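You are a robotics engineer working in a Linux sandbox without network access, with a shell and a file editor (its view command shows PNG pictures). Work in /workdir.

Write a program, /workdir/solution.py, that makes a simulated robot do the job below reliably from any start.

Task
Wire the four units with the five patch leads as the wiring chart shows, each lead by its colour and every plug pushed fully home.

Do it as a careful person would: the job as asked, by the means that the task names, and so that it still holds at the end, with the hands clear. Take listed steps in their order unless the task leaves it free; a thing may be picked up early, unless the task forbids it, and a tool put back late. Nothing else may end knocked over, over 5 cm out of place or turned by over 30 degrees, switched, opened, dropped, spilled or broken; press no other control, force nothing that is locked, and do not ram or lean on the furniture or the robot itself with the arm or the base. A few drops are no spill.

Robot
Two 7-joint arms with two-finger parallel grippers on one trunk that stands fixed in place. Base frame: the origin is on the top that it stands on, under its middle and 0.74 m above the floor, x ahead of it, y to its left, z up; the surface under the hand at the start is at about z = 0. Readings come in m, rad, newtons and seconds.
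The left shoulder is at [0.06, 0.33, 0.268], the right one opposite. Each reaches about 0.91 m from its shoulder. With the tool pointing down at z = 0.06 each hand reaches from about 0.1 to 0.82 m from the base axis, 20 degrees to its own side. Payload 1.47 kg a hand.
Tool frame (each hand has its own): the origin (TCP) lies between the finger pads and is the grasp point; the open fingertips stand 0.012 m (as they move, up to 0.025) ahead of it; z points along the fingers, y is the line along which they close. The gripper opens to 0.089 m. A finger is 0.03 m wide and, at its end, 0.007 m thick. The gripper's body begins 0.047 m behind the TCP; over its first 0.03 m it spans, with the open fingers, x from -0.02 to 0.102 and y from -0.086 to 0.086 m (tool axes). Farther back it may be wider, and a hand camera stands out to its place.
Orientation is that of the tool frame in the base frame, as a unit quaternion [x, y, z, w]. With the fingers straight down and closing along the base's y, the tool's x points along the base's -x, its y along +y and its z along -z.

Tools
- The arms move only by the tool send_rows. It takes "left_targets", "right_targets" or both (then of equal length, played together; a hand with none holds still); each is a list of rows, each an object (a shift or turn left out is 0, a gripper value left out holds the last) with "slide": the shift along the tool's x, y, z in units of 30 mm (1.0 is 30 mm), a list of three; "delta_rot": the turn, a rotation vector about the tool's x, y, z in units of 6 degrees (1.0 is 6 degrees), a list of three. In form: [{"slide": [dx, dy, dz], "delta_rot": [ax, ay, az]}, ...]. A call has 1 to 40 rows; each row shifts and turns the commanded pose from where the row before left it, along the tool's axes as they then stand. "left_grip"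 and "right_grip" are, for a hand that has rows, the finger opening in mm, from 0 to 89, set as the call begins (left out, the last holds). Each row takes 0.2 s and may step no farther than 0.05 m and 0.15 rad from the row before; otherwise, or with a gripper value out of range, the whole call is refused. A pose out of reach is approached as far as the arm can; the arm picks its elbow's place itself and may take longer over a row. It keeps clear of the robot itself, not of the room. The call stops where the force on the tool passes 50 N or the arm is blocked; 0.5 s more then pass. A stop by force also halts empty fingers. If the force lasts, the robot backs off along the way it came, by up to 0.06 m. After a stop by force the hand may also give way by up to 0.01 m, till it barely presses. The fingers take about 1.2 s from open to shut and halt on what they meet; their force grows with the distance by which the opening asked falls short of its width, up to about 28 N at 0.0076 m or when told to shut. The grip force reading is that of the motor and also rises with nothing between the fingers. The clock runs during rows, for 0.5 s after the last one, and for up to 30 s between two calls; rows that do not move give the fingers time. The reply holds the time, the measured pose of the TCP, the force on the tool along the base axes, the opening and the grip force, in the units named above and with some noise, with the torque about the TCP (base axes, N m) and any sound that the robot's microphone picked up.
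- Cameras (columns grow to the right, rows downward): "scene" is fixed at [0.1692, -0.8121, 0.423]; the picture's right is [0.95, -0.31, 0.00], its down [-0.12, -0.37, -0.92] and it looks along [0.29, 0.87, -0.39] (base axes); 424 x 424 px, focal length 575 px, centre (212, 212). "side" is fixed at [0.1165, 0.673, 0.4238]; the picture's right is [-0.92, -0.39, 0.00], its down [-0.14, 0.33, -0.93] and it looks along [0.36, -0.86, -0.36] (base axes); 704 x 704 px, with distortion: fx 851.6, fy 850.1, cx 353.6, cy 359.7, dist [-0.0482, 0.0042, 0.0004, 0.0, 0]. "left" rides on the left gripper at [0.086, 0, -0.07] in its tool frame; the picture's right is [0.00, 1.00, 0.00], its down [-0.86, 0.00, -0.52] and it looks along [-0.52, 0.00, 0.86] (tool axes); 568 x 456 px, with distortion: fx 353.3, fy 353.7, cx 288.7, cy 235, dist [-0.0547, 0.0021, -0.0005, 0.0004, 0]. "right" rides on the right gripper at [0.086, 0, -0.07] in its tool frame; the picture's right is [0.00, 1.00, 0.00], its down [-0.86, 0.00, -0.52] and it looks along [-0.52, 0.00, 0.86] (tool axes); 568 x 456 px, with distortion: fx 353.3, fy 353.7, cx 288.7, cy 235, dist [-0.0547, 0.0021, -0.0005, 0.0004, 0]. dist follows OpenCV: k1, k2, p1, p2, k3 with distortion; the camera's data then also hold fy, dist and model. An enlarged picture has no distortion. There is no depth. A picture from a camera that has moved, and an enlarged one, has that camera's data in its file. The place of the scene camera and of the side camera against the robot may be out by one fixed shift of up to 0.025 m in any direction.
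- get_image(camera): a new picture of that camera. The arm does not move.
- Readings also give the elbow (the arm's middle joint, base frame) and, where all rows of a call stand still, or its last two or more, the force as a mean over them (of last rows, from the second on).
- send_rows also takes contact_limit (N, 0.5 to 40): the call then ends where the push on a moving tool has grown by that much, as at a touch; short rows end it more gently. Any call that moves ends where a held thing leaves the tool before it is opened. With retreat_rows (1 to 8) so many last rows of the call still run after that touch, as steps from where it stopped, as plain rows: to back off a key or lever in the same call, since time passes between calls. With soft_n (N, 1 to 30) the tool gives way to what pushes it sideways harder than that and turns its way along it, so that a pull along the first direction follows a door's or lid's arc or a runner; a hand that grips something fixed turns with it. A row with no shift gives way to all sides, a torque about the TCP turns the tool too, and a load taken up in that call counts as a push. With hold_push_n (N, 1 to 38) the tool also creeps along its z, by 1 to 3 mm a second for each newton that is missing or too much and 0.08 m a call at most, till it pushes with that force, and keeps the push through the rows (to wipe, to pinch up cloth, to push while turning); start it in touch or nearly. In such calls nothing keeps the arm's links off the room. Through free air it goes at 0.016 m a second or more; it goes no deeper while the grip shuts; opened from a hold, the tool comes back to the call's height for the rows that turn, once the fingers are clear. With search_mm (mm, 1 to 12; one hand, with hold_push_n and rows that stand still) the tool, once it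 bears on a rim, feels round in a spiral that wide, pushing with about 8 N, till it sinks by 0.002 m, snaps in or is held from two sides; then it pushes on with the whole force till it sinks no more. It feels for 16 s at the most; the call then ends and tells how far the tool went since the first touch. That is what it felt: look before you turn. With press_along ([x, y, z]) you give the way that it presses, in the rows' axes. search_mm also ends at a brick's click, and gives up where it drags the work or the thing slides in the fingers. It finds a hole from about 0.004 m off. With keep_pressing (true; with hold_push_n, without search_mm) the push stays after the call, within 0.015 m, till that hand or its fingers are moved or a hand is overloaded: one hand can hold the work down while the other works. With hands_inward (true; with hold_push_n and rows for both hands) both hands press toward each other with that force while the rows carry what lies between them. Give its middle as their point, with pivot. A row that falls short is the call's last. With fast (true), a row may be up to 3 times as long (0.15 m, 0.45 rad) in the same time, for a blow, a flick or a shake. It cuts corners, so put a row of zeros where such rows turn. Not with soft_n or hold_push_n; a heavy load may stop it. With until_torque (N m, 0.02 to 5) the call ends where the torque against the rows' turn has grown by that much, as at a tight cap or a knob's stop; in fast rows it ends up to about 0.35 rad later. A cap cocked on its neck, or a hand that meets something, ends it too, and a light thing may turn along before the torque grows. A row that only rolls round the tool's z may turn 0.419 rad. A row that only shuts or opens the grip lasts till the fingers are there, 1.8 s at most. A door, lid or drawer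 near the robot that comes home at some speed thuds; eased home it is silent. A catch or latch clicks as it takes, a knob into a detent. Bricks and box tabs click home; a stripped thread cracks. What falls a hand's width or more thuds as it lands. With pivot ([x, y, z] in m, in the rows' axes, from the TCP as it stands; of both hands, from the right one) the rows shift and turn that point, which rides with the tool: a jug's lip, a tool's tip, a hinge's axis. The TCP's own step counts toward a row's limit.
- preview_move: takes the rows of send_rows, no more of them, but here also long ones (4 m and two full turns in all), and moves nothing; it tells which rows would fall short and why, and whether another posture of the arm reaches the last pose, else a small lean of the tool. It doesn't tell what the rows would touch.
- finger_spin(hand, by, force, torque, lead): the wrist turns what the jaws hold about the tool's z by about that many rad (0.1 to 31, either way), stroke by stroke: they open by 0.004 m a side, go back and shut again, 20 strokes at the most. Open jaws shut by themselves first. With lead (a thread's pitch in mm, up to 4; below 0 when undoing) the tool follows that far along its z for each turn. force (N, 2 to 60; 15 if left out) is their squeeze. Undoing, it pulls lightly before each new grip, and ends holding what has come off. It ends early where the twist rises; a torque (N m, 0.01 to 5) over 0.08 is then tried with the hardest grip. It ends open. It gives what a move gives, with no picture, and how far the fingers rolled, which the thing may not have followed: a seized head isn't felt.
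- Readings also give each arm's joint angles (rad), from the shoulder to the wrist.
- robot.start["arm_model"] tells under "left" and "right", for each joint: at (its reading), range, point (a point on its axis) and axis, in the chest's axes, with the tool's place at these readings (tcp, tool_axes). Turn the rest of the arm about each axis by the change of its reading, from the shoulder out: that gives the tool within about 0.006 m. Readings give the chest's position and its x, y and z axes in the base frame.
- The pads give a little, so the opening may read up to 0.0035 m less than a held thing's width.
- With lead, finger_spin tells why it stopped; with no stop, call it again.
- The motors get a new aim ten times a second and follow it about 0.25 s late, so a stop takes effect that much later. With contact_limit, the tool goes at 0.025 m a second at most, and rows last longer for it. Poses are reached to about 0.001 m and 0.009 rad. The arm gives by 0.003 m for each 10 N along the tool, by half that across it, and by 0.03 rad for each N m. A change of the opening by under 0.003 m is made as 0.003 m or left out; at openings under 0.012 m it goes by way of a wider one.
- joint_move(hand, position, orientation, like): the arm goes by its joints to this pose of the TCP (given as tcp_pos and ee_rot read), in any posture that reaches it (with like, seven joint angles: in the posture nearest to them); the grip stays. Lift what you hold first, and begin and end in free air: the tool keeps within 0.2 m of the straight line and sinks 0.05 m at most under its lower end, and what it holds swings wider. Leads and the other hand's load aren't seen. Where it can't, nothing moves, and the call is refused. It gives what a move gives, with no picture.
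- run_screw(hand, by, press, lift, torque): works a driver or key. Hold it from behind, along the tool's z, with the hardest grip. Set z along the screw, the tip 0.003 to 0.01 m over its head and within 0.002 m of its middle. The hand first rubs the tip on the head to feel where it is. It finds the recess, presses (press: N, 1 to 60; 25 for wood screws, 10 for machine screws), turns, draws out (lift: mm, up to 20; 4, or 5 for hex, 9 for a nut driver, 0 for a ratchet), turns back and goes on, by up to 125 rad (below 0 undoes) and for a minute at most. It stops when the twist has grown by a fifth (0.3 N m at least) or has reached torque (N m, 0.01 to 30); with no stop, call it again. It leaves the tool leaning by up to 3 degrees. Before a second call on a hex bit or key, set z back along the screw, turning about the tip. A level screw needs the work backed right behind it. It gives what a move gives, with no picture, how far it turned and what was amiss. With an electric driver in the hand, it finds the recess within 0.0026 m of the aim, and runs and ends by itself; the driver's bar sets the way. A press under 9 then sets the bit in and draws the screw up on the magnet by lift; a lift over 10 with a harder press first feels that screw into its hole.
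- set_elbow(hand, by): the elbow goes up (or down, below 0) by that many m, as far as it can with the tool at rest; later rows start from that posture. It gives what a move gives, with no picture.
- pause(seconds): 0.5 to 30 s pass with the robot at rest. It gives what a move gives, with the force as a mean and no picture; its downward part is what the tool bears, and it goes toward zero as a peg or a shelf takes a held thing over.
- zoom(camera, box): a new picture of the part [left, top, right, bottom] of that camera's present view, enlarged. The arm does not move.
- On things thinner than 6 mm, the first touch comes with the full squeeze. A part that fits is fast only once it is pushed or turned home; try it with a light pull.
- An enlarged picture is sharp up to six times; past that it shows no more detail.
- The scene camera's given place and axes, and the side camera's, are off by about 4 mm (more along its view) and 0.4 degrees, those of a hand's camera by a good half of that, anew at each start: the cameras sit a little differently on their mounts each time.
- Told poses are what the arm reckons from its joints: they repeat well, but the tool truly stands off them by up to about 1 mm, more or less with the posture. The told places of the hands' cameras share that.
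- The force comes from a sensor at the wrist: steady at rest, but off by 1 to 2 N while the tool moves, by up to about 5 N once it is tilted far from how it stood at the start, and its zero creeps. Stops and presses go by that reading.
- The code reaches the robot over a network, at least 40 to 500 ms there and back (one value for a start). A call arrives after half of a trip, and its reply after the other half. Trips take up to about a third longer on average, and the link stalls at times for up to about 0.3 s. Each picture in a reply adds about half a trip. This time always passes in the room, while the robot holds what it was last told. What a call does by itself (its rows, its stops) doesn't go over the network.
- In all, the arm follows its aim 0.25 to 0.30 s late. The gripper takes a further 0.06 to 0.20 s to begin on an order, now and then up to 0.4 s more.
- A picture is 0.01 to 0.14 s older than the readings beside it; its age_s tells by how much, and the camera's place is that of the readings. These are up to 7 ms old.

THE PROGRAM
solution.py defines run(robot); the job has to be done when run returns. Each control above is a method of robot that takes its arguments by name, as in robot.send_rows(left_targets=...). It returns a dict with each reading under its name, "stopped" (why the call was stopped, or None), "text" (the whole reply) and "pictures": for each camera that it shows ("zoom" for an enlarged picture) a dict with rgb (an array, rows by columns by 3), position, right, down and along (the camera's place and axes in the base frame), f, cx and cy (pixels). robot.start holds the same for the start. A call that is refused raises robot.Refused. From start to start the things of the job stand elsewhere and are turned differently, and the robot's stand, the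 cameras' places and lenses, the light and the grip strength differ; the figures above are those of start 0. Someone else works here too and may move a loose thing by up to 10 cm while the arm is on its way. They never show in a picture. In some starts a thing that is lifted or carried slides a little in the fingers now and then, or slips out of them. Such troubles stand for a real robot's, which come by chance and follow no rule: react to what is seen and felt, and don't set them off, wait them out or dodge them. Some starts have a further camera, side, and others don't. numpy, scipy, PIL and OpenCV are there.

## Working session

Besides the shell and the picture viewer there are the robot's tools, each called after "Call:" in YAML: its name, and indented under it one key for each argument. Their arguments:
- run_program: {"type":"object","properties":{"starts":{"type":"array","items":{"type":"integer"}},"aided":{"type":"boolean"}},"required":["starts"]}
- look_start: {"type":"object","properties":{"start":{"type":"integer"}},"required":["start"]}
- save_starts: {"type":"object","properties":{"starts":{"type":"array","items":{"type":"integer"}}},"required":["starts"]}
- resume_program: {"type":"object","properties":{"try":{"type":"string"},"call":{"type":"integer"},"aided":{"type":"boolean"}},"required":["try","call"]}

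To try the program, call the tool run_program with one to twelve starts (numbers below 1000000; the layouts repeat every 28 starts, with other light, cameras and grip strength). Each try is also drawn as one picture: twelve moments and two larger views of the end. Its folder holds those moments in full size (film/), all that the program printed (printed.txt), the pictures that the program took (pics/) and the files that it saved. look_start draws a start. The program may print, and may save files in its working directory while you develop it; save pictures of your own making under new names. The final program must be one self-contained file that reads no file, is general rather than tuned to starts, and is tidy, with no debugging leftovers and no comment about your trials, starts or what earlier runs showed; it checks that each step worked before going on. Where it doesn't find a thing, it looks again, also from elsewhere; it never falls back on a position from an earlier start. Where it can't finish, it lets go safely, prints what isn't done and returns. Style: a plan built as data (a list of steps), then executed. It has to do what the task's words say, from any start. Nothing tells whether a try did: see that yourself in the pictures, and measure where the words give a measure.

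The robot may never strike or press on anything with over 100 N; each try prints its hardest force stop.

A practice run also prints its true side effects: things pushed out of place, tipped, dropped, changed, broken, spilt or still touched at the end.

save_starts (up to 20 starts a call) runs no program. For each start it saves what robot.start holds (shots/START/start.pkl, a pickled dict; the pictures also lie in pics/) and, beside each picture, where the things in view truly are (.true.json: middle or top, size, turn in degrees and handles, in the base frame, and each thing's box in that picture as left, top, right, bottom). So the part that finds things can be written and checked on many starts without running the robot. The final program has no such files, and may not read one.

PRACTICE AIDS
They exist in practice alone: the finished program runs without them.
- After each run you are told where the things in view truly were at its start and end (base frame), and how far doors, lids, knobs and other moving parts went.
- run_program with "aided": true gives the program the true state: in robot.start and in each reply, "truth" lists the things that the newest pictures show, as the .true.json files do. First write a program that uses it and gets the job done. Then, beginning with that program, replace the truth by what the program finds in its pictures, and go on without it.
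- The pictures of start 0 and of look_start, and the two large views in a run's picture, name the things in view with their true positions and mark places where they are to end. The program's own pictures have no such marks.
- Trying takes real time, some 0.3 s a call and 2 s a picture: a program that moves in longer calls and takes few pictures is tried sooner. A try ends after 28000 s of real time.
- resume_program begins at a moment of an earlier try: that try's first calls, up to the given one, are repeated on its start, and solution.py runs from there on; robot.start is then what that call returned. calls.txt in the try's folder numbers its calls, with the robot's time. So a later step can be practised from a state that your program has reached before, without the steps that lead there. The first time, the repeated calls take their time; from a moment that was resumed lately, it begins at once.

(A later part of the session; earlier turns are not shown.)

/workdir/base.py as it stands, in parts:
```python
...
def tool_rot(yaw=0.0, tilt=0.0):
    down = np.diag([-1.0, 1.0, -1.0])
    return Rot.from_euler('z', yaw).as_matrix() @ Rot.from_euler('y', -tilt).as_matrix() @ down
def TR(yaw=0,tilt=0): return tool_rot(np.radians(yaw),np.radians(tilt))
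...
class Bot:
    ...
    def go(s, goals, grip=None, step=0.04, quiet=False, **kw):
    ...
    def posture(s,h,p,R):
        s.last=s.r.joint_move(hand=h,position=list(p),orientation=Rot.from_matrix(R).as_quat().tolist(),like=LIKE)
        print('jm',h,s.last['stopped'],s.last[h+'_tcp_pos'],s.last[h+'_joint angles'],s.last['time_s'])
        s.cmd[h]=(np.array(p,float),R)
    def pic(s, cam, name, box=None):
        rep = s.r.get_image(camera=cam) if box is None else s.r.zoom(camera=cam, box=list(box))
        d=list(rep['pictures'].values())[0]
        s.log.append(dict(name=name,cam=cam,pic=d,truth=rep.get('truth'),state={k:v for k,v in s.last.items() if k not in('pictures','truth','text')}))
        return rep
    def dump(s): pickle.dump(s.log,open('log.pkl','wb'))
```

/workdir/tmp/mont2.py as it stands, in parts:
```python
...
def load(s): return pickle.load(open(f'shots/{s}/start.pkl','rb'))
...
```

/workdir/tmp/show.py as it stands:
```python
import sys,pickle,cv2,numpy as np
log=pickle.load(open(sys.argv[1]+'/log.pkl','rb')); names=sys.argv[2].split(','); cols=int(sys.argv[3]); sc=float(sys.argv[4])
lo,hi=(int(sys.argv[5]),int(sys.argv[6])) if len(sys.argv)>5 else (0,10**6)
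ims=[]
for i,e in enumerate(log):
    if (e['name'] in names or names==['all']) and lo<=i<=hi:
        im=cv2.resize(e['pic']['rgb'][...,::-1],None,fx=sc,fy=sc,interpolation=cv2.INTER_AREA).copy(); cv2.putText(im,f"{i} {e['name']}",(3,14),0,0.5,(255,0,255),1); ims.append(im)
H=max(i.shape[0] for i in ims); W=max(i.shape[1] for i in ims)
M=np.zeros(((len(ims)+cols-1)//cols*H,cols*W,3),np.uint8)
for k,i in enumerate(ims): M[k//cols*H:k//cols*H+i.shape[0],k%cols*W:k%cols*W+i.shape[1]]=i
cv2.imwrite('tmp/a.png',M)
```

View /workdir/tmp/a.png

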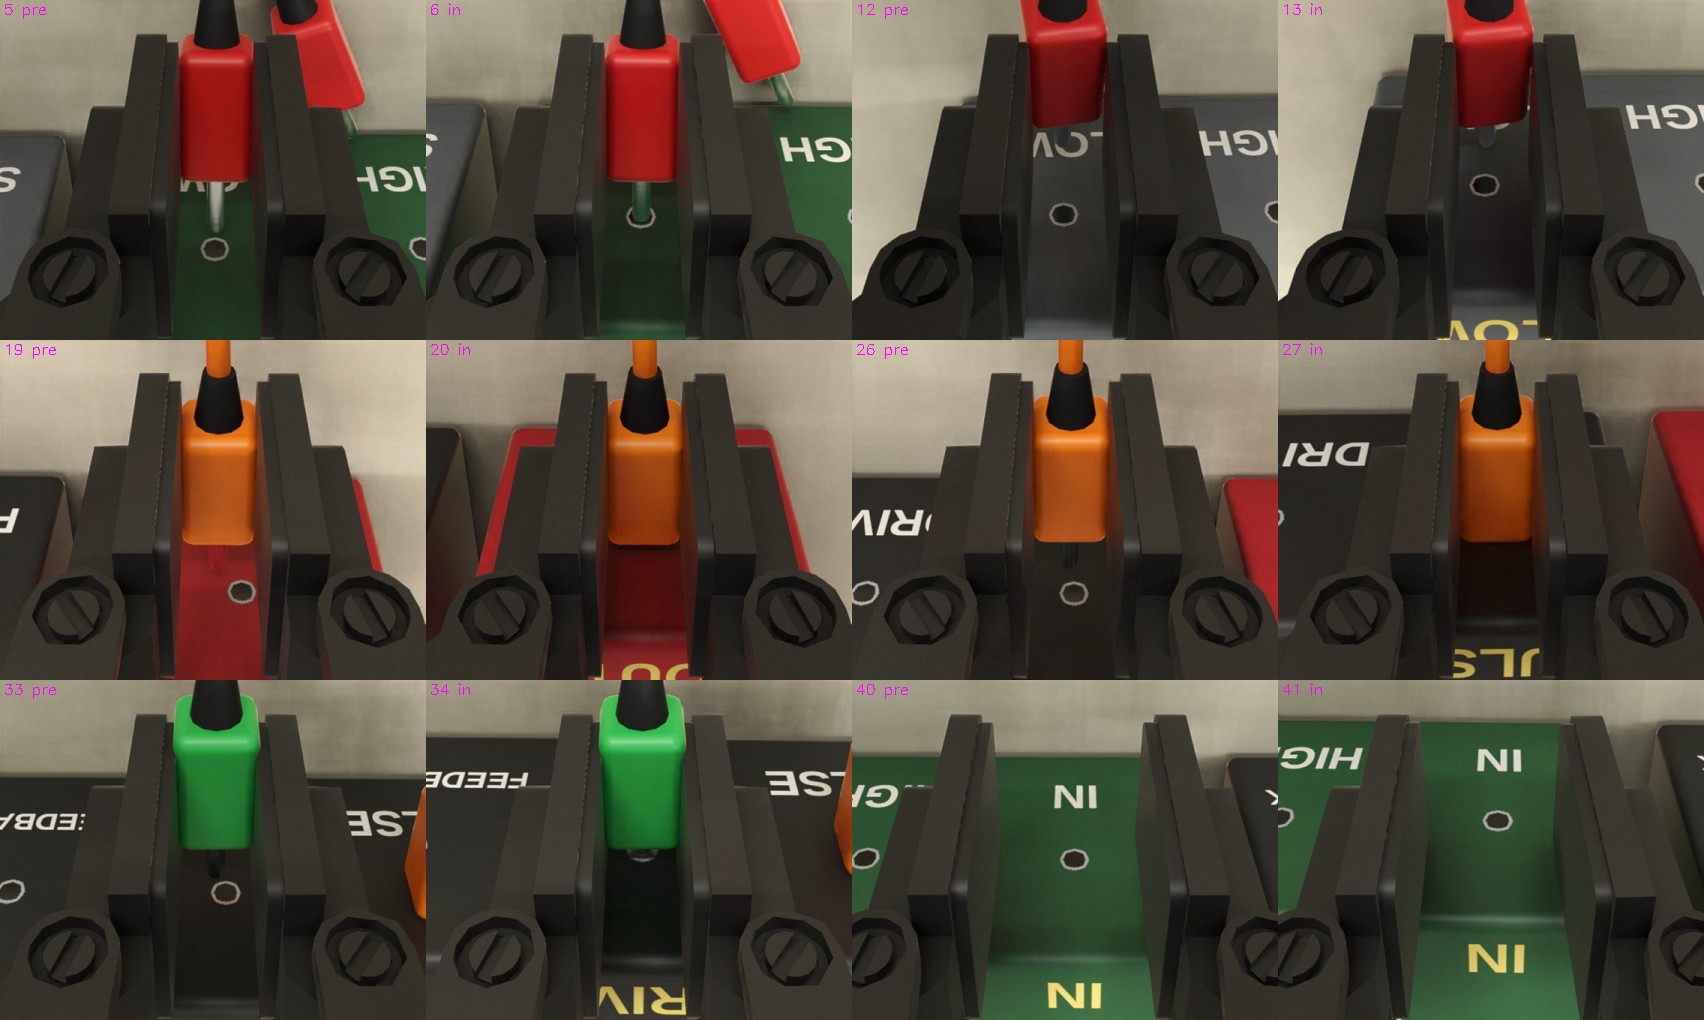

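```bash
cd /workdir; mkdir -p src; cat > src/10_vision.py <<'E'
"""Wire the four units with the five patch leads as the wiring chart shows."""
import itertools
from collections import Counter
from dataclasses import dataclass

import cv2
import numpy as np
from scipy.ndimage import map_coordinates
from scipy.optimize import least_squares
from scipy.spatial.transform import Rotation

MM = 1e-3
UP = np.array([0.0, 0.0, 1.0])
SIDE = {"left": 1, "right": -1}

# The leads: hues in degrees, and a plug in its own frame (origin in the middle of the body, x along the pin).
HUES = {"red": (-14, 10), "orange": (15, 36), "yellow": (44, 66), "green": (115, 160), "blue": (205, 240)}
COLOURS = list(HUES)
DARK = len(COLOURS)
PLAIN = DARK + 1
BODY_HALF = np.array([12.0, 7.0, 7.0]) * MM
BODY_ROUND = 1.6 * MM
PIN_LENGTH = 14 * MM
BOOT_LENGTH = 9 * MM
BOOT_RADII = (4.3 * MM, 2.6 * MM)
CORD_RADIUS = 2 * MM

# The units.
SOCKET_HEIGHT = 36 * MM
RING_RADIUS = 2.45 * MM
UNIT_HEIGHT = 58 * MM
UNIT_DEPTH = 75 * MM
UNIT_MARGIN = 28 * MM

# The gripper, in the tool frame.
CAMERA_MOUNT = np.array([0.0854, 0.0, -0.0696])
FINGER_HALF = 15 * MM
OPEN_TIP = 12 * MM
SHUT_TIP = 24.8 * MM


class Trouble(Exception):
    """A step did not work."""


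def unit(v):
    return v / np.linalg.norm(v, axis=-1, keepdims=True)


def wrap(angle):
    return (angle + np.pi) % (2 * np.pi) - np.pi


def turn(axis, angle):
    return Rotation.from_euler(axis, angle).as_matrix()


def grid(*axes):
    return np.stack(np.meshgrid(*axes, indexing="ij"), -1).reshape(-1, len(axes))


@dataclass
class Pose:
    p: np.ndarray
    R: np.ndarray

    def __matmul__(self, other):
        return Pose(self.p + self.R @ other.p, self.R @ other.R)

    def inverse(self):
        return Pose(-self.R.T @ self.p, self.R.T)

    def apply(self, points):
        return np.asarray(points) @ self.R.T + self.p

    def shifted(self, shift):
        return Pose(self.p + shift, self.R)

    def nudged(self, change):
        """This pose, shifted and turned along its own axes."""
        return self @ Pose(np.asarray(change[:3], float), Rotation.from_rotvec(change[3:]).as_matrix())

    def gap(self, other):
        """The shift and the turn, in base axes, that lead to the other pose."""
        return other.p - self.p, Rotation.from_matrix(other.R @ self.R.T).as_rotvec()

    @property
    def yaw(self):
        return np.arctan2(-self.R[0, 1], self.R[1, 1])


def tool_pose(p, yaw=0.0, tilt=0.0):
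    """The tool pointing down with its camera behind it, headed along yaw, its fingers tilted forward by tilt."""
    return Pose(np.array(p, float), turn("z", yaw) @ turn("y", np.pi - tilt))


# ---------------------------------------------------------------- pictures

class View:
    """A picture with its camera, and each pixel labelled as a lead's colour, dark or plain."""

    def __init__(self, picture, position, white=None):
        self.p = np.asarray(position, float)
        u, _, vt = np.linalg.svd(np.array([picture[k] for k in ("right", "down", "along")], float))
        self.R = u @ vt
        self.f = np.array([picture["f"], picture.get("fy", picture["f"])], float)
        self.centre = np.array([picture["cx"], picture["cy"]], float)
        self.dist = np.array(picture.get("dist", np.zeros(5)), float)
        self.rgb = cv2.GaussianBlur(picture["rgb"].astype(np.float32), (0, 0), 0.6)
        self.white = table_colour(self.rgb) if white is None else white
        self.balanced = (self.rgb / self.white).astype(np.float32)
        hue, saturation, value = cv2.split(cv2.cvtColor(self.balanced, cv2.COLOR_RGB2HSV))
        hue = (hue + 60) % 360 - 60
        self.labels = np.where(value < 0.42, DARK, PLAIN).astype(np.uint8)
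        for index, (low, high) in enumerate(HUES.values()):
            self.labels[(hue > low) & (hue < high) & (saturation > 0.42) & (value * saturation > 0.2)] = index

    def project(self, points):
        local = (np.asarray(points) - self.p) @ self.R.T
        xy = np.clip(local[..., :2] / np.maximum(local[..., 2:], 1e-3), -1.5, 1.5)
        x, y = xy[..., 0], xy[..., 1]
        k1, k2, p1, p2, k3 = self.dist
        r2 = x * x + y * y
        radial = 1 + r2 * (k1 + r2 * (k2 + r2 * k3))
        bent = np.stack([x * radial + 2 * p1 * x * y + p2 * (r2 + 2 * x * x),
                         y * radial + p1 * (r2 + 2 * y * y) + 2 * p2 * x * y], -1)
        return bent * self.f + self.centre

    def rays(self, pixels):
        matrix = np.array([[self.f[0], 0, self.centre[0]], [0, self.f[1], self.centre[1]], [0, 0, 1]])
        xy = cv2.undistortPoints(np.asarray(pixels, float).reshape(-1, 1, 2), matrix, self.dist)[:, 0]
        return unit(np.c_[xy, np.ones(len(xy))] @ self.R)

    def at_height(self, pixels, z):
        rays = self.rays(pixels)
        return self.p + rays * (z - self.p[2]) / np.minimum(rays[:, 2:], -1e-3)

    def scale(self, point):
        """Pixels per metre at that point."""
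        return self.f[0] / max((point - self.p) @ self.R[2], 0.01)

    def lookup(self, image, pixels, outside):
        u, v = np.rint(pixels[..., 0]).astype(int), np.rint(pixels[..., 1]).astype(int)
        height, width = image.shape
        inside = (u >= 0) & (u < width) & (v >= 0) & (v < height)
        return np.where(inside, image[np.clip(v, 0, height - 1), np.clip(u, 0, width - 1)], outside)

    def label_at(self, points):
        """The labels at these points of the room; -1 outside the picture."""
        return self.lookup(self.labels.astype(np.int8), self.project(points), -1)


def sample(image, pixels):
    return map_coordinates(image, [pixels[..., 1], pixels[..., 0]], order=1, mode="nearest")


def table_colour(rgb):
    pixels = rgb.reshape(-1, 3)[::7]
    high, low = pixels.max(1), pixels.min(1)
    pale = (high - low < 0.36 * high) & (high > 0.5 * np.percentile(high, 95))
    return np.median(pixels[pale] if pale.any() else pixels, axis=0) + 1e-3


# ---------------------------------------------------------------- plugs

def body_points():
    around = unit(grid(*[np.linspace(0, 1, 4)] * 3)[1:])
    corner = BODY_HALF - BODY_ROUND + BODY_ROUND * np.unique(around.round(6), axis=0)
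    return np.vstack([corner * signs for signs in itertools.product((-1, 1), repeat=3)])


def ring_points(x, radius, count=16):
    angle = np.arange(count) * 2 * np.pi / count
    return np.c_[np.full(count, x), radius * np.cos(angle), radius * np.sin(angle)]


BODY = body_points()
BOOT = np.vstack([ring_points(-BODY_HALF[0], BOOT_RADII[0]), ring_points(-BODY_HALF[0] - BOOT_LENGTH, BOOT_RADII[1])])
PIN_TIP = np.array([BODY_HALF[0] + PIN_LENGTH, 0, 0])


def outline(view, pose, shape, count):
    """Points of a convex shape on its outline in the view, with the outward normals in the picture."""
    pixels = view.project(pose.apply(shape))
    start = cv2.convexHull(pixels.astype(np.float32), returnPoints=False)[:, 0]
    end = np.roll(start, -1)
    edges = pixels[end] - pixels[start]
    lengths = np.linalg.norm(edges, axis=1) + 1e-9
    along = (np.arange(count) + 0.5) / count * lengths.sum()
    k = np.searchsorted(np.cumsum(lengths), along)
    part = (1 - (np.cumsum(lengths)[k] - along) / lengths[k])[:, None]
    points = shape[start[k]] * (1 - part) + shape[end[k]] * part
    normals = edges[k][:, ::-1] * [1, -1] / lengths[k][:, None]
    outward = ((pixels[start[k]] - pixels.mean(0)) * normals).sum(1) > 0
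    return points, np.where(outward[:, None], normals, -normals)


def covered(view, pose, shape, pixels, margin):
    hull = cv2.convexHull(view.project(pose.apply(shape)).astype(np.float32))
    return np.array([cv2.pointPolygonTest(hull, (float(u), float(v)), True) > -margin for u, v in pixels])


def match_edges(view, pose, shape, label, others, reach, count):
    """Where the outline of a shape truly lies: the nearest step, along each normal, from its label to any other."""
    points, normals = outline(view, pose, shape, count)
    pixels = view.project(pose.apply(points))
    scale = view.scale(pose.p)
    free = ~covered(view, pose, others, pixels, 0.3 * MM * scale)
    points, normals, pixels = points[free], normals[free], pixels[free]
    step = max(0.25, 0.04 * MM * scale)
    rim = int(max(1.5, 0.7 * MM * scale) / step)
    half = int(reach * scale / step) + rim
    offsets = np.arange(-half, half + 1) * step
    lines = pixels[:, None] + offsets[:, None] * normals[:, None]
    seen = view.lookup(view.labels.astype(np.int8), lines, -1)
    total = np.cumsum(np.where(seen == label, 1.0, np.where(seen < 0, 0.5, 0.0)), axis=1)
    contrast = (2 * total[:, rim:-rim] - total[:, :-2 * rim] - total[:, 2 * rim:]) / rim
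    best = np.argmax(contrast - 0.3 * abs(offsets[rim:-rim]) / (reach * scale), axis=1)
    rows = np.arange(len(best))
    found = contrast[rows, best] > 0.7
    around = lines[rows[:, None], best[:, None] + np.arange(2 * rim + 1)]
    colours = np.stack([sample(view.balanced[..., c], around) for c in range(3)], -1)
    change = colours[:, -1:] - colours[:, :1]
    share = ((colours - colours[:, :1]) * change).sum(2) / ((change * change).sum(2) + 1e-6)
    middle = offsets[best] + step * ((1 - np.clip(share, 0, 1)).sum(1) - 0.5)
    edges = pixels + middle[:, None] * normals
    return points[found], normals[found], edges[found], found.mean() if len(found) else 0.0


def fit_plug(views, colour, guess, freedom, reaches=(4, 2, 1, 1)):
    """Lay the outlines of a plug's body and boot on the views. freedom is how far each of the guess's
    six coordinates may be out. Returns the pose and the share of the body's outline that agrees with it."""
    freedom = np.asarray(freedom, float)
    change = np.zeros(6)
    agreement = 0.0
    for reach in reaches:
        pose = guess.nudged(change * freedom)
        matches, shares = [], []
        for view in views:
            *body, share = match_edges(view, pose, BODY, COLOURS.index(colour), BOOT, reach * MM, 90)
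            *boot, _ = match_edges(view, pose, BOOT, DARK, BODY * 0.9, reach * MM, 30)
            matches.append((view, body, boot))
            shares.append(share)

        def misses(x, parts=(0, 1)):
            trial = guess.nudged(x * freedom)
            return [((view.project(trial.apply(points)) - edges) * normals).sum(1) / view.scale(pose.p)
                    for view, *both in matches for points, normals, edges in (both[k] for k in parts)]

        def residuals(x):
            miss = np.concatenate(misses(x)) / (0.15 * reach * MM)
            return np.r_[np.sign(miss) * np.sqrt(np.log1p(miss ** 2)), x]

        change = least_squares(residuals, change, max_nfev=15, diff_step=None).x
        agreement = np.mean([share * np.mean(abs(miss) < 0.7 * MM) if len(miss) else 0.0
                             for share, miss in zip(shares, misses(change, (0,)))])
    return guess.nudged(change * freedom), agreement
E
cat > tmp/dev.py <<'E'
import sys,glob,pickle,os
src=''.join(open(f).read() for f in sorted(glob.glob('/workdir/src/[1-8]*.py')))
exec(src)
np.set_printoptions(precision=2,suppress=True,linewidth=170)
def LOG(r): return pickle.load(open((glob.glob(f'/workdir/runs/{r}*')[0])+'/log.pkl','rb'))
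def toolpose(e,h=None):
    h=h or e['cam']; st=e['state']; return Pose(np.array(st[h+'_tcp_pos']),Rotation.from_quat(st[h+'_ee_rot']).as_matrix())
def draw(view,poses,sc=1,col=(255,255,255)):
    im=cv2.resize(view.rgb.astype(np.uint8),None,fx=sc,fy=sc,interpolation=cv2.INTER_CUBIC)
    for pose in poses:
        for sh in (BODY,BOOT):
            hull=cv2.convexHull(view.project(pose.apply(sh)).astype(np.float32))[:,0]
            cv2.polylines(im,[(((hull+0.5)*sc-0.5)*16).round().astype(np.int32)],True,col,1,cv2.LINE_AA,4)
        cv2.circle(im,tuple(int(k) for k in ((view.project(pose.apply(PIN_TIP))+0.5)*sc-0.5).round()),2,(255,0,255),-1)
    return im
def sheet(ims,cols,out='/workdir/tmp/a.png'):
    H=max(i.shape[0] for i in ims); W=max(i.shape[1] for i in ims)
    M=np.zeros(((len(ims)+cols-1)//cols*H,cols*W,3),np.uint8)
    for k,i in enumerate(ims): M[k//cols*H:k//cols*H+i.shape[0],k%cols*W:k%cols*W+i.shape[1]]=i
    cv2.imwrite(out,M[...,::-1])
E
cat > tmp/t2.py <<'E'
exec(open('/workdir/tmp/dev.py').read())
log=LOG('007')
OFF={'left':np.array([0.73,-1.21,-0.92])*MM,'right':np.array([0.58,-0.6,-1.54])*MM}
ims=[]
for i,col in ((4,'red'),(5,'red'),(18,'orange'),(19,'orange'),(25,'orange'),(26,'orange'),(60,'yellow'),(61,'yellow')):
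    e=log[i]; T=toolpose(e)
    white=View(log[i-2 if e['name']=='shut' else i-3]['pic'],np.zeros(3)).white
    v=View(e['pic'],T.apply(CAMERA_MOUNT+OFF[e['cam']]),white)
    g=Pose(np.array([-0.006,0,0.0225]),turn('y',np.pi))
    for fr in ([.005,.001,.0001,.002,.002,.002],[.005,.001,.005,.02,.3,.02]):
        P,a=fit_plug([v],col,T@g,fr,(6,4,2,1,1)); Q=T.inverse()@P
        print(i,e['name'],'tcp z',T.p[2],Q.p*1000,np.degrees(Rotation.from_matrix(g.R.T@Q.R).as_rotvec()),round(a,2))
    ims.append(draw(v,[P])[:480,50:520])
sheet(ims,4)
E
python3 tmp/t2.py
```

```text
4 shut tcp z 0.0296 [-3.43 -0.03 22.48] [-0.07 -0.    0.13] 0.85
4 shut tcp z 0.0296 [-2.48  0.04 21.22] [-0.91  3.94  1.12] 0.88
5 pre tcp z 0.0583 [ 0.32 -0.08 22.5 ] [ 0.01 -0.01  0.02] 0.83
5 pre tcp z 0.0583 [ 0.38  0.22 23.08] [  0.16 -33.5    1.  ] 0.82
18 shut tcp z 0.0296 [-4.55 -0.58 22.46] [ 0.03 -0.02 -0.05] 0.57
18 shut tcp z 0.0296 [ 0.15  0.35 17.38] [0.28 8.86 2.87] 0.73
19 pre tcp z 0.0587 [-4.76 -0.   22.43] [-0.   -0.   -0.02] 0.63
19 pre tcp z 0.0587 [-0.73 -0.01 18.16] [0.57 7.1  0.98] 0.72
25 shut tcp z 0.0293 [-3.85 -0.02 22.42] [-0.02 -0.02 -0.  ] 0.62
25 shut tcp z 0.0293 [-0.3  -0.85 18.42] [-0.25  7.77 -4.23] 0.8
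26 pre tcp z 0.058 [-3.8   0.12 22.42] [-0.01 -0.01 -0.03] 0.63
26 pre tcp z 0.058 [-0.17 -0.47 18.42] [ 0.04  7.6  -2.  ] 0.75
60 shut tcp z 0.0293 [-4.32  0.3  22.42] [-0.02 -0.02  0.01] 0.52
60 shut tcp z 0.0293 [ 0.6   0.31 17.12] [0.25 8.94 2.3 ] 0.74
61 pre tcp z 0.0581 [-4.93  0.15 22.44] [-0.03  0.    0.01] 0.53
61 pre tcp z 0.0581 [-0.34 -0.01 17.62] [0.31 7.93 1.13] 0.7
```

View /workdir/tmp/a.png

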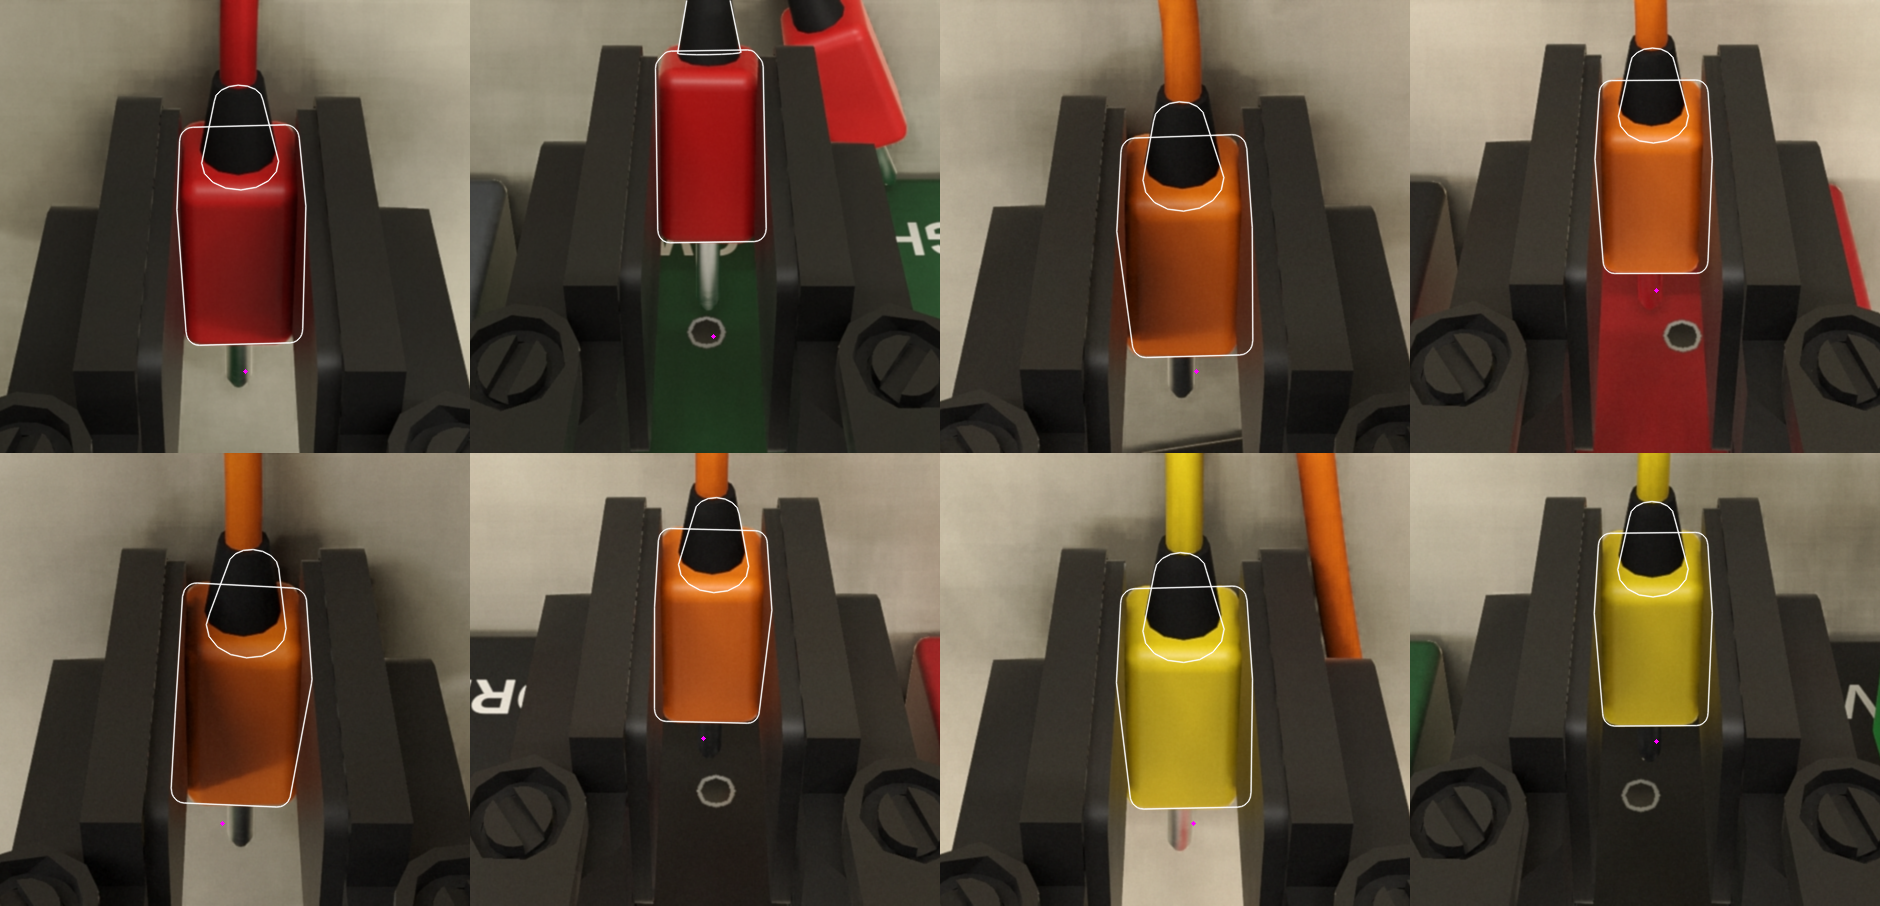

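```bash
cd /workdir; cat base.py > solution.py; cat >> solution.py <<'E'

def run(robot):
    b = Bot(robot)
    PARK={'left':([0.30,0.30,0.25],TR()),'right':([0.30,-0.30,0.25],TR())}
    b.go(PARK,quiet=True)
    for h in PARK: b.posture(h,*PARK[h])
    h='right'
    b.pic(h,'white')
    c=np.array([0.3716,-0.2626,0.007])
    for yaw,tilt,dist in ((13,10,0.14),(13,-28,0.15),(-77,12,0.14),(-77,-28,0.15),(-30,0,0.14),(-120,0,0.14)):
        R=TR(yaw,tilt); along=R@[-0.5168,0,0.856]
        b.go({h:(c-along*dist-R@[0.0854,0,-0.0696],R)},quiet=True)
        b.last=robot.pause(seconds=0.5)
        b.pic(h,'model',[209,170,369,300])
    b.go({h:PARK[h]},quiet=True)
    h='left'
    def brief(r): 
        q,Q=b.pose(h); p,R=b.cmd[h]
        print('  cmd x %.1f'%(p[0]*1000),'at',np.round(q*1000,1),'err',np.round((q-p)*1000,1),np.round(np.degrees(Rot.from_matrix(Q@R.T).as_rotvec()),1),r[h+'_ft_force'],r[h+'_moment'],r.get('heard'),(r['stopped'] or '')[:30])
    for cen,yaw,y,dy,dz in (([0.403,0.054,0],-14,0.064,0,0),([0.419,0.118,0],-14,0.108,0.0012,-0.001)):
        b.go({h:([0.36,0.1,0.12],TR())},grip=24,quiet=True)
        T=[t for t in b.pic(h,'white')['truth'] if t['name']=='orange patch plug' and np.linalg.norm(np.array(t['centre'])-cen)<0.02][0]
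        yaw=np.radians(T['yaw']+90); d=np.array([np.cos(yaw),np.sin(yaw),0]); g=np.array(T['centre'])*[1,1,0]-0.0075*d; R=tool_rot(yaw)
        b.go({h:(g+[0,0,0.06],R)},quiet=True)
        b.go({h:(g+[0,0,0.0275],R)},step=0.015)
        b.last=robot.send_rows(**{h+'_targets':[{}],h+'_grip':0})
        z=b.pose(h)[0][2]+0.029
        b.pic(h,'shut',[214,235,364,385])
        b.go({h:(g+[0,0,0.07],R)},step=0.015,quiet=True)
        b.go({h:([0.42,y+dy,z+dz],TR())},step=0.015)
        b.last=robot.pause(seconds=0.5); brief(b.last)
        b.pic(h,'pre',[204,250,374,420])
        for x in np.arange(0.426,0.46,0.0015):
            b.go({h:([x,y+dy,z+dz],TR())},quiet=True); brief(b.last)
            if b.last[h+'_ft_force'][0]<-26: break
        b.pic(h,'in',[204,250,374,420])
        for k in range(12):
            x-=0.002
            b.go({h:([x,y+dy,z+dz],TR())},quiet=True); brief(b.last)
            if b.last[h+'_ft_force'][0]>5: break
        b.go({h:([x+0.002,y+dy,z+dz],TR())},quiet=True); brief(b.last)
        b.last=robot.send_rows(**{h+'_targets':[{}],h+'_grip':24})
        b.go({h:(b.cmd[h][0]+[0,0,0.05],TR())},step=0.015,quiet=True)
    b.dump()
E
```

```text
(no output)
```

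Call:
run_program:
  starts: [0]
  aided: true

```text
start 0: the program ran to its end; ended at 124 s after 111 calls; force stops 0; side effects: none; picture: runs/008_start0/film.png
truly, at the start (base frame, m): orange patch lead middle [0.298, 0.093, 0.003]; orange patch plug middle [0.419, 0.118, 0.007], turned -104.0 degrees; orange patch plug middle [0.403, 0.054, 0.007], turned -104.0 degrees; green patch lead middle [0.254, -0.092, 0.003]; green patch plug middle [0.368, -0.124, 0.007], turned -122.0 degrees; green patch plug middle [0.333, -0.18, 0.007], turned -122.0 degrees; yellow patch lead middle [0.238, 0.158, 0.003]; yellow patch plug middle [0.349, 0.201, 0.007], turned -85.0 degrees; yellow patch plug middle [0.355, 0.135, 0.007], turned -85.0 degrees; blue patch lead middle [0.27, -0.319, 0.003]; blue patch plug middle [0.374, -0.262, 0.007], turned -77.0 degrees; blue patch plug middle [0.389, -0.326, 0.007], turned -77.0 degrees; red patch lead middle [0.318, -0.121, 0.009]; red patch plug middle [0.409, -0.046, 0.007], turned -67.0 degrees; red patch plug middle [0.434, -0.107, 0.007], turned -67.0 degrees; wiring chart middle [0.647, -0.05, 0.148], turned -90.0 degrees
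truly, at the end (base frame, m): orange patch lead middle [0.342, 0.06, 0.018]; orange patch plug middle [0.45, 0.108, 0.036], turned -90.0 degrees; orange patch plug middle [0.449, 0.064, 0.036], turned -90.0 degrees; green patch lead middle [0.254, -0.092, 0.003]; green patch plug middle [0.368, -0.124, 0.007], turned -122.0 degrees; green patch plug middle [0.333, -0.18, 0.007], turned -122.0 degrees; yellow patch lead middle [0.238, 0.158, 0.003]; yellow patch plug middle [0.349, 0.201, 0.007], turned -85.0 degrees; yellow patch plug middle [0.355, 0.135, 0.007], turned -85.0 degrees; blue patch lead middle [0.27, -0.319, 0.003]; blue patch plug middle [0.374, -0.262, 0.007], turned -77.0 degrees; blue patch plug middle [0.389, -0.326, 0.007], turned -77.0 degrees; red patch lead middle [0.318, -0.121, 0.009]; red patch plug middle [0.409, -0.046, 0.007], turned -67.0 degrees; red patch plug middle [0.434, -0.107, 0.007], turned -67.0 degrees; small parts carton middle [0.575, 0.258, 0.045], turned -88.0 degrees
None 
  cmd x 439.5 at [437.1 108.3  56.3] err [-2.4 -0.9  1.1] [ 0.2  0.  -0.1] [-7.1, 1.8, 4.0] [-0.01, -0.02, 0.05] None 
  cmd x 441.0 at [437.4 108.4  56.3] err [-3.6 -0.8  1.1] [ 0.1  0.  -0.3] [-7.8, 0.4, 3.7] [-0.05, 0.01, 0.01] None 
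  cmd x 442.5 at [438.  108.5  56.2] err [-4.5 -0.7  1. ] [ 0.1  0.1 -0.2] [-9.9, 2.1, 5.1] [-0.07, 0.02, 0.05] None 
  cmd x 444.0 at [438.5 108.4  56.3] err [-5.5 -0.8  1.1] [ 0.2  0.2 -0.2] [-12.2, 3.3, 5.6] [-0.01, 0.0, 0.09] None 
  cmd x 445.5 at [439.  108.4  56.3] err [-6.5 -0.8  1.1] [ 0.2  0.2 -0.3] [-13.4, 2.1, 6.1] [0.07, 0.08, 0.07] None 
  cmd x 447.0 at [443.  108.3  56.4] err [-4.  -0.9  1.2] [ 0.1  0.2 -0.1] [-8.6, 1.3, 3.8] [0.0, 0.06, 0.07] snap 
  cmd x 448.5 at [443.  108.3  56.4] err [-5.5 -0.9  1.2] [ 0.2  0.2 -0.1] [-12.6, 3.3, 6.2] [0.03, 0.04, 0.11] None 
  cmd x 450.0 at [443.  108.3  56.4] err [-7.  -0.9  1.2] [ 0.2  0.2 -0.2] [-14.9, 3.0, 6.1] [0.01, 0.05, 0.11] None 
  cmd x 451.5 at [443.1 108.2  56.4] err [-8.4 -1.   1.2] [ 0.3  0.5 -0.2] [-18.7, 5.0, 7.7] [0.07, 0.11, 0.15] None 
  cmd x 453.0 at [443.2 108.2  56.4] err [-9.8 -1.   1.2] [ 0.3  0.7 -0.3] [-20.8, 4.4, 8.2] [0.06, 0.15, 0.15] None 
  cmd x 454.5 at [443.4 108.2  56.3] err [-11.1  -1.    1.1] [ 0.3  0.9 -0.3] [-22.5, 5.3, 9.0] [0.1, 0.23, 0.17] None 
  cmd x 456.0 at [443.7 108.3  56.1] err [-12.3  -0.9   0.9] [ 0.5  1.3 -0.3] [-26.2, 5.6, 9.8] [0.07, 0.33, 0.19] None 
  cmd x 454.0 at [443.7 108.3  56. ] err [-10.3  -0.9   0.8] [ 0.5  1.  -0.3] [-21.9, 4.2, 6.8] [0.08, 0.34, 0.14] None 
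  cmd x 452.0 at [443.7 108.3  56. ] err [-8.3 -0.9  0.8] [ 0.3  1.  -0.2] [-17.6, 3.8, 5.5] [0.07, 0.34, 0.12] None 
  cmd x 450.0 at [443.6 108.4  55.9] err [-6.4 -0.8  0.7] [ 0.2  0.8 -0.3] [-13.3, 1.8, 3.7] [0.0, 0.31, 0.06] None 
  cmd x 448.0 at [443.5 108.4  55.8] err [-4.5 -0.8  0.6] [ 0.1  0.6 -0.2] [-9.0, 1.1, 2.4] [-0.01, 0.28, 0.04] None 
  cmd x 446.0 at [443.4 108.4  55.7] err [-2.6 -0.8  0.5] [ 0.1  0.3 -0.1] [-5.4, 0.4, 0.8] [-0.03, 0.13, 0.01] None 
  cmd x 444.0 at [443.3 108.4  55.6] err [-0.7 -0.8  0.4] [ 0.   0.2 -0.1] [-3.0, -0.8, 0.2] [-0.04, 0.14, -0.01] None 
  cmd x 442.0 at [443.2 108.3  55.4] err [ 1.2 -0.9  0.2] [ 0.  -0.1 -0.1] [1.4, -2.0, -1.5] [-0.04, 0.03, -0.03] None 
  cmd x 440.0 at [443.1 108.5  55.3] err [ 3.1 -0.7  0.1] [-0.2 -0.3 -0.1] [5.5, -4.2, -3.1] [-0.08, -0.04, -0.08] None 
  cmd x 442.0 at [443.1 108.4  55.4] err [ 1.1 -0.8  0.2] [ 0.  -0.2 -0.1] [1.9, -2.0, -1.2] [-0.04, -0.02, -0.04] None
```

```bash
cd /workdir; sed -n 3,45p runs/008_start0/printed.txt | cut -c1-150; python3 tmp/show.py runs/008_start0 model 3 1.0
```

```text
go left [0.3957 0.0558 0.0275] err [ 0.1 -0.5 -0.4] [ 0.11 -0.01  0.11] None w 0.0238 t 44.8 [-0.64  1.04  1.38  2.27 -1.25  1.1  -1.87]
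go left [0.42   0.064  0.0561] err [ 0.2 -0.3 -0.1] [ 0.23  0.11 -0.23] None w 0.014 t 49.3 [-0.68  1.    1.43  2.22 -1.16  1.13 -1.73]
  cmd x 420.0 at [420.1  63.8  55.9] err [ 0.1 -0.2 -0.2] [ 0.1  0.1 -0.3] [-0.1, -0.2, -0.1] [0.03, -0.02, 0.0] None 
  cmd x 426.0 at [426.1  63.8  56.1] err [ 0.1 -0.2  0. ] [ 0.1  0.2 -0.2] [0.1, 0.1, -0.1] [-0.03, 0.01, 0.0] None 
  cmd x 427.5 at [427.3  63.4  56.1] err [-0.2 -0.6  0. ] [ 0.2  0.1 -0.3] [-0.2, 0.0, 0.1] [-0.01, -0.03, 0.0] None 
  cmd x 429.0 at [429.3  63.9  55.8] err [ 0.3 -0.1 -0.3] [ 0.1  0.2 -0.3] [-0.1, 0.1, -0.5] [0.0, -0.01, 0.0] None 
  cmd x 430.5 at [430.3  63.5  55.9] err [-0.2 -0.5 -0.2] [ 0.2  0.1 -0.3] [-0.1, 0.0, -0.5] [-0.01, -0.01, 0.0] None 
  cmd x 432.0 at [431.5  64.2  55.9] err [-0.5  0.2 -0.2] [ 0.2  0.2 -0.2] [-2.1, 1.4, 1.1] [0.03, -0.01, 0.04] None 
  cmd x 433.5 at [431.8  64.2  56.2] err [-1.7  0.2  0.1] [ 0.3  0.2 -0.2] [-4.3, 2.7, 1.5] [0.03, 0.05, 0.07] None 
  cmd x 435.0 at [433.3  64.2  56.3] err [-1.7  0.2  0.2] [ 0.3  0.2 -0.2] [-4.2, 2.8, 1.5] [0.07, 0.04, 0.08] None 
  cmd x 436.5 at [434.2  64.3  56.2] err [-2.3  0.3  0.1] [ 0.3  0.3 -0.3] [-5.6, 2.1, 1.5] [0.02, 0.04, 0.06] None 
  cmd x 438.0 at [436.9  64.2  56.3] err [-1.1  0.2  0.2] [ 0.3  0.3 -0.2] [-4.2, 2.1, 1.4] [0.04, 0.02, 0.06] None 
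  cmd x 439.5 at [437.   64.1  56.3] err [-2.5  0.1  0.2] [ 0.3  0.5 -0.2] [-6.5, 4.0, 2.4] [0.08, 0.03, 0.11] None 
  cmd x 441.0 at [437.9  64.1  56.5] err [-3.1  0.1  0.4] [ 0.3  0.3 -0.2] [-7.4, 3.2, 2.9] [0.06, 0.02, 0.09] None 
  cmd x 442.5 at [438.3  64.1  56.5] err [-4.2  0.1  0.4] [ 0.5  0.5 -0.3] [-8.4, 3.4, 3.2] [0.07, 0.04, 0.09] None 
  cmd x 444.0 at [439.3  64.1  56.5] err [-4.7  0.1  0.4] [ 0.5  0.6 -0.2] [-11.0, 5.0, 4.2] [0.12, 0.06, 0.14] None 
  cmd x 445.5 at [439.6  64.2  56.5] err [-5.9  0.2  0.4] [ 0.5  0.7 -0.3] [-12.6, 4.7, 4.2] [0.05, 0.09, 0.12] None 
  cmd x 447.0 at [441.3  63.9  56.7] err [-5.7 -0.1  0.6] [ 0.3  0.6 -0.3] [-9.1, 2.1, 0.8] [0.05, 0.08, 0.06] None 
  cmd x 448.5 at [443.7  64.2  56.3] err [-4.8  0.2  0.2] [ 0.3  0.5 -0.2] [-11.7, 5.0, 4.0] [0.06, 0.05, 0.14] snap 
  cmd x 450.0 at [443.7  64.3  56.3] err [-6.3  0.3  0.2] [ 0.3  0.6 -0.3] [-13.5, 4.4, 4.2] [0.06, 0.09, 0.15] None 
  cmd x 451.5 at [443.8  64.2  56.4] err [-7.7  0.2  0.3] [ 0.5  0.8 -0.3] [-17.5, 6.7, 5.8] [0.07, 0.06, 0.18] None 
  cmd x 453.0 at [443.9  64.2  56.4] err [-9.1  0.2  0.3] [ 0.6  0.9 -0.3] [-19.4, 6.1, 6.1] [0.07, 0.1, 0.19] None 
  cmd x 454.5 at [444.   64.1  56.3] err [-10.5   0.1   0.2] [ 0.6  1.  -0.3] [-20.9, 6.9, 6.7] [0.09, 0.14, 0.2] None 
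  cmd x 456.0 at [444.7  64.   56. ] err [-11.3   0.   -0.1] [ 0.5  1.3 -0.3] [-25.3, 7.0, 8.8] [0.13, 0.29, 0.17] None 
  cmd x 457.5 at [444.8  64.   55.9] err [-12.7   0.   -0.2] [ 0.5  1.5 -0.3] [-26.3, 8.6, 9.0] [0.13, 0.33, 0.22] None 
  cmd x 455.5 at [444.8  64.   55.8] err [-10.7   0.   -0.3] [ 0.5  1.4 -0.2] [-22.5, 8.0, 7.9] [0.14, 0.37, 0.19] None 
  cmd x 453.5 at [444.8  64.1  55.8] err [-8.7  0.1 -0.3] [ 0.2  1.1 -0.2] [-18.7, 6.2, 6.4] [0.06, 0.34, 0.15] None 
  cmd x 451.5 at [444.7  64.1  55.7] err [-6.8  0.1 -0.4] [ 0.2  1.  -0.1] [-14.8, 5.5, 5.1] [0.06, 0.31, 0.12] None 
  cmd x 449.5 at [444.6  64.   55.6] err [-4.9  0.  -0.5] [0.1 0.8 0. ] [-11.4, 4.9, 3.9] [0.06, 0.21, 0.09] None 
  cmd x 447.5 at [444.5  64.1  55.6] err [-3.   0.1 -0.5] [0.1 0.7 0. ] [-8.5, 3.0, 0.9] [0.01, 0.22, 0.05] None 
  cmd x 445.5 at [444.4  64.1  55.5] err [-1.1  0.1 -0.6] [0.  0.5 0.1] [-4.6, 2.2, -0.2] [-0.01, 0.16, 0.03] None 
  cmd x 443.5 at [444.1  64.1  55.5] err [ 0.6  0.1 -0.6] [-0.2  0.2  0. ] [-0.5, -0.3, -3.0] [-0.05, 0.09, -0.02] None 
  cmd x 441.5 at [444.   64.1  55.4] err [ 2.5  0.1 -0.7] [-0.2  0.   0.1] [4.6, -1.0, -4.4] [-0.05, 0.07, -0.04] None 
  cmd x 439.5 at [443.   64.1  55.4] err [ 3.5  0.1 -0.7] [-0.2 -0.1  0.2] [7.1, -0.9, -5.0] [-0.08, 0.03, -0.04] None 
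  cmd x 441.5 at [443.   64.1  55.4] err [ 1.5  0.1 -0.7] [-0.1  0.1  0.1] [2.4, 0.5, -3.5] [-0.03, 0.01, 0.0] None 
go left [0.4117 0.1208 0.0275] err [ 0.2 -0.1 -0.4] [0.   0.   0.11] None w 0.0242 t 87.4 [-0.87  1.06  1.42  2.36 -1.29  1.12 -2.  ]
go left [0.42   0.1092 0.0552] err [ 0.2 -0.2  0.3] [ 0.   -0.34  0.11] None w 0.014 t 91.6 [-0.85  1.01  1.48  2.32 -1.2   1.14 -1.78]
  cmd x 420.0 at [420.  108.9  55.6] err [ 0.  -0.3  0.4] [ 0.  -0.3  0. ] [0.0, 0.4, -0.2] [-0.05, -0.01, 0.0] None 
  cmd x 426.0 at [426.3 108.5  55.8] err [ 0.3 -0.7  0.6] [ 0.  -0.3  0. ] [-0.2, 0.0, -0.1] [0.0, -0.03, 0.0] None 
  cmd x 427.5 at [427.3 109.1  55.8] err [-0.2 -0.1  0.6] [ 0.  -0.3  0. ] [-0.1, 0.3, -0.2] [-0.06, -0.02, 0.0] None 
  cmd x 429.0 at [428.7 108.6  55.5] err [-0.3 -0.6  0.3] [ 0.  -0.3  0. ] [0.0, 0.0, -0.4] [0.0, 0.0, 0.0] None 
  cmd x 430.5 at [430.3 108.7  55.5] err [-0.2 -0.5  0.3] [ 0.  -0.3 -0.1] [-0.9, -0.1, 0.4] [-0.06, 0.0, -0.01] None 
  cmd x 432.0 at [430.7 108.6  55.9] err [-1.3 -0.6  0.7] [-0.1 -0.2 -0.2] [-2.6, -1.1, 0.9] [-0.08, 0.02, -0.05] None 
```

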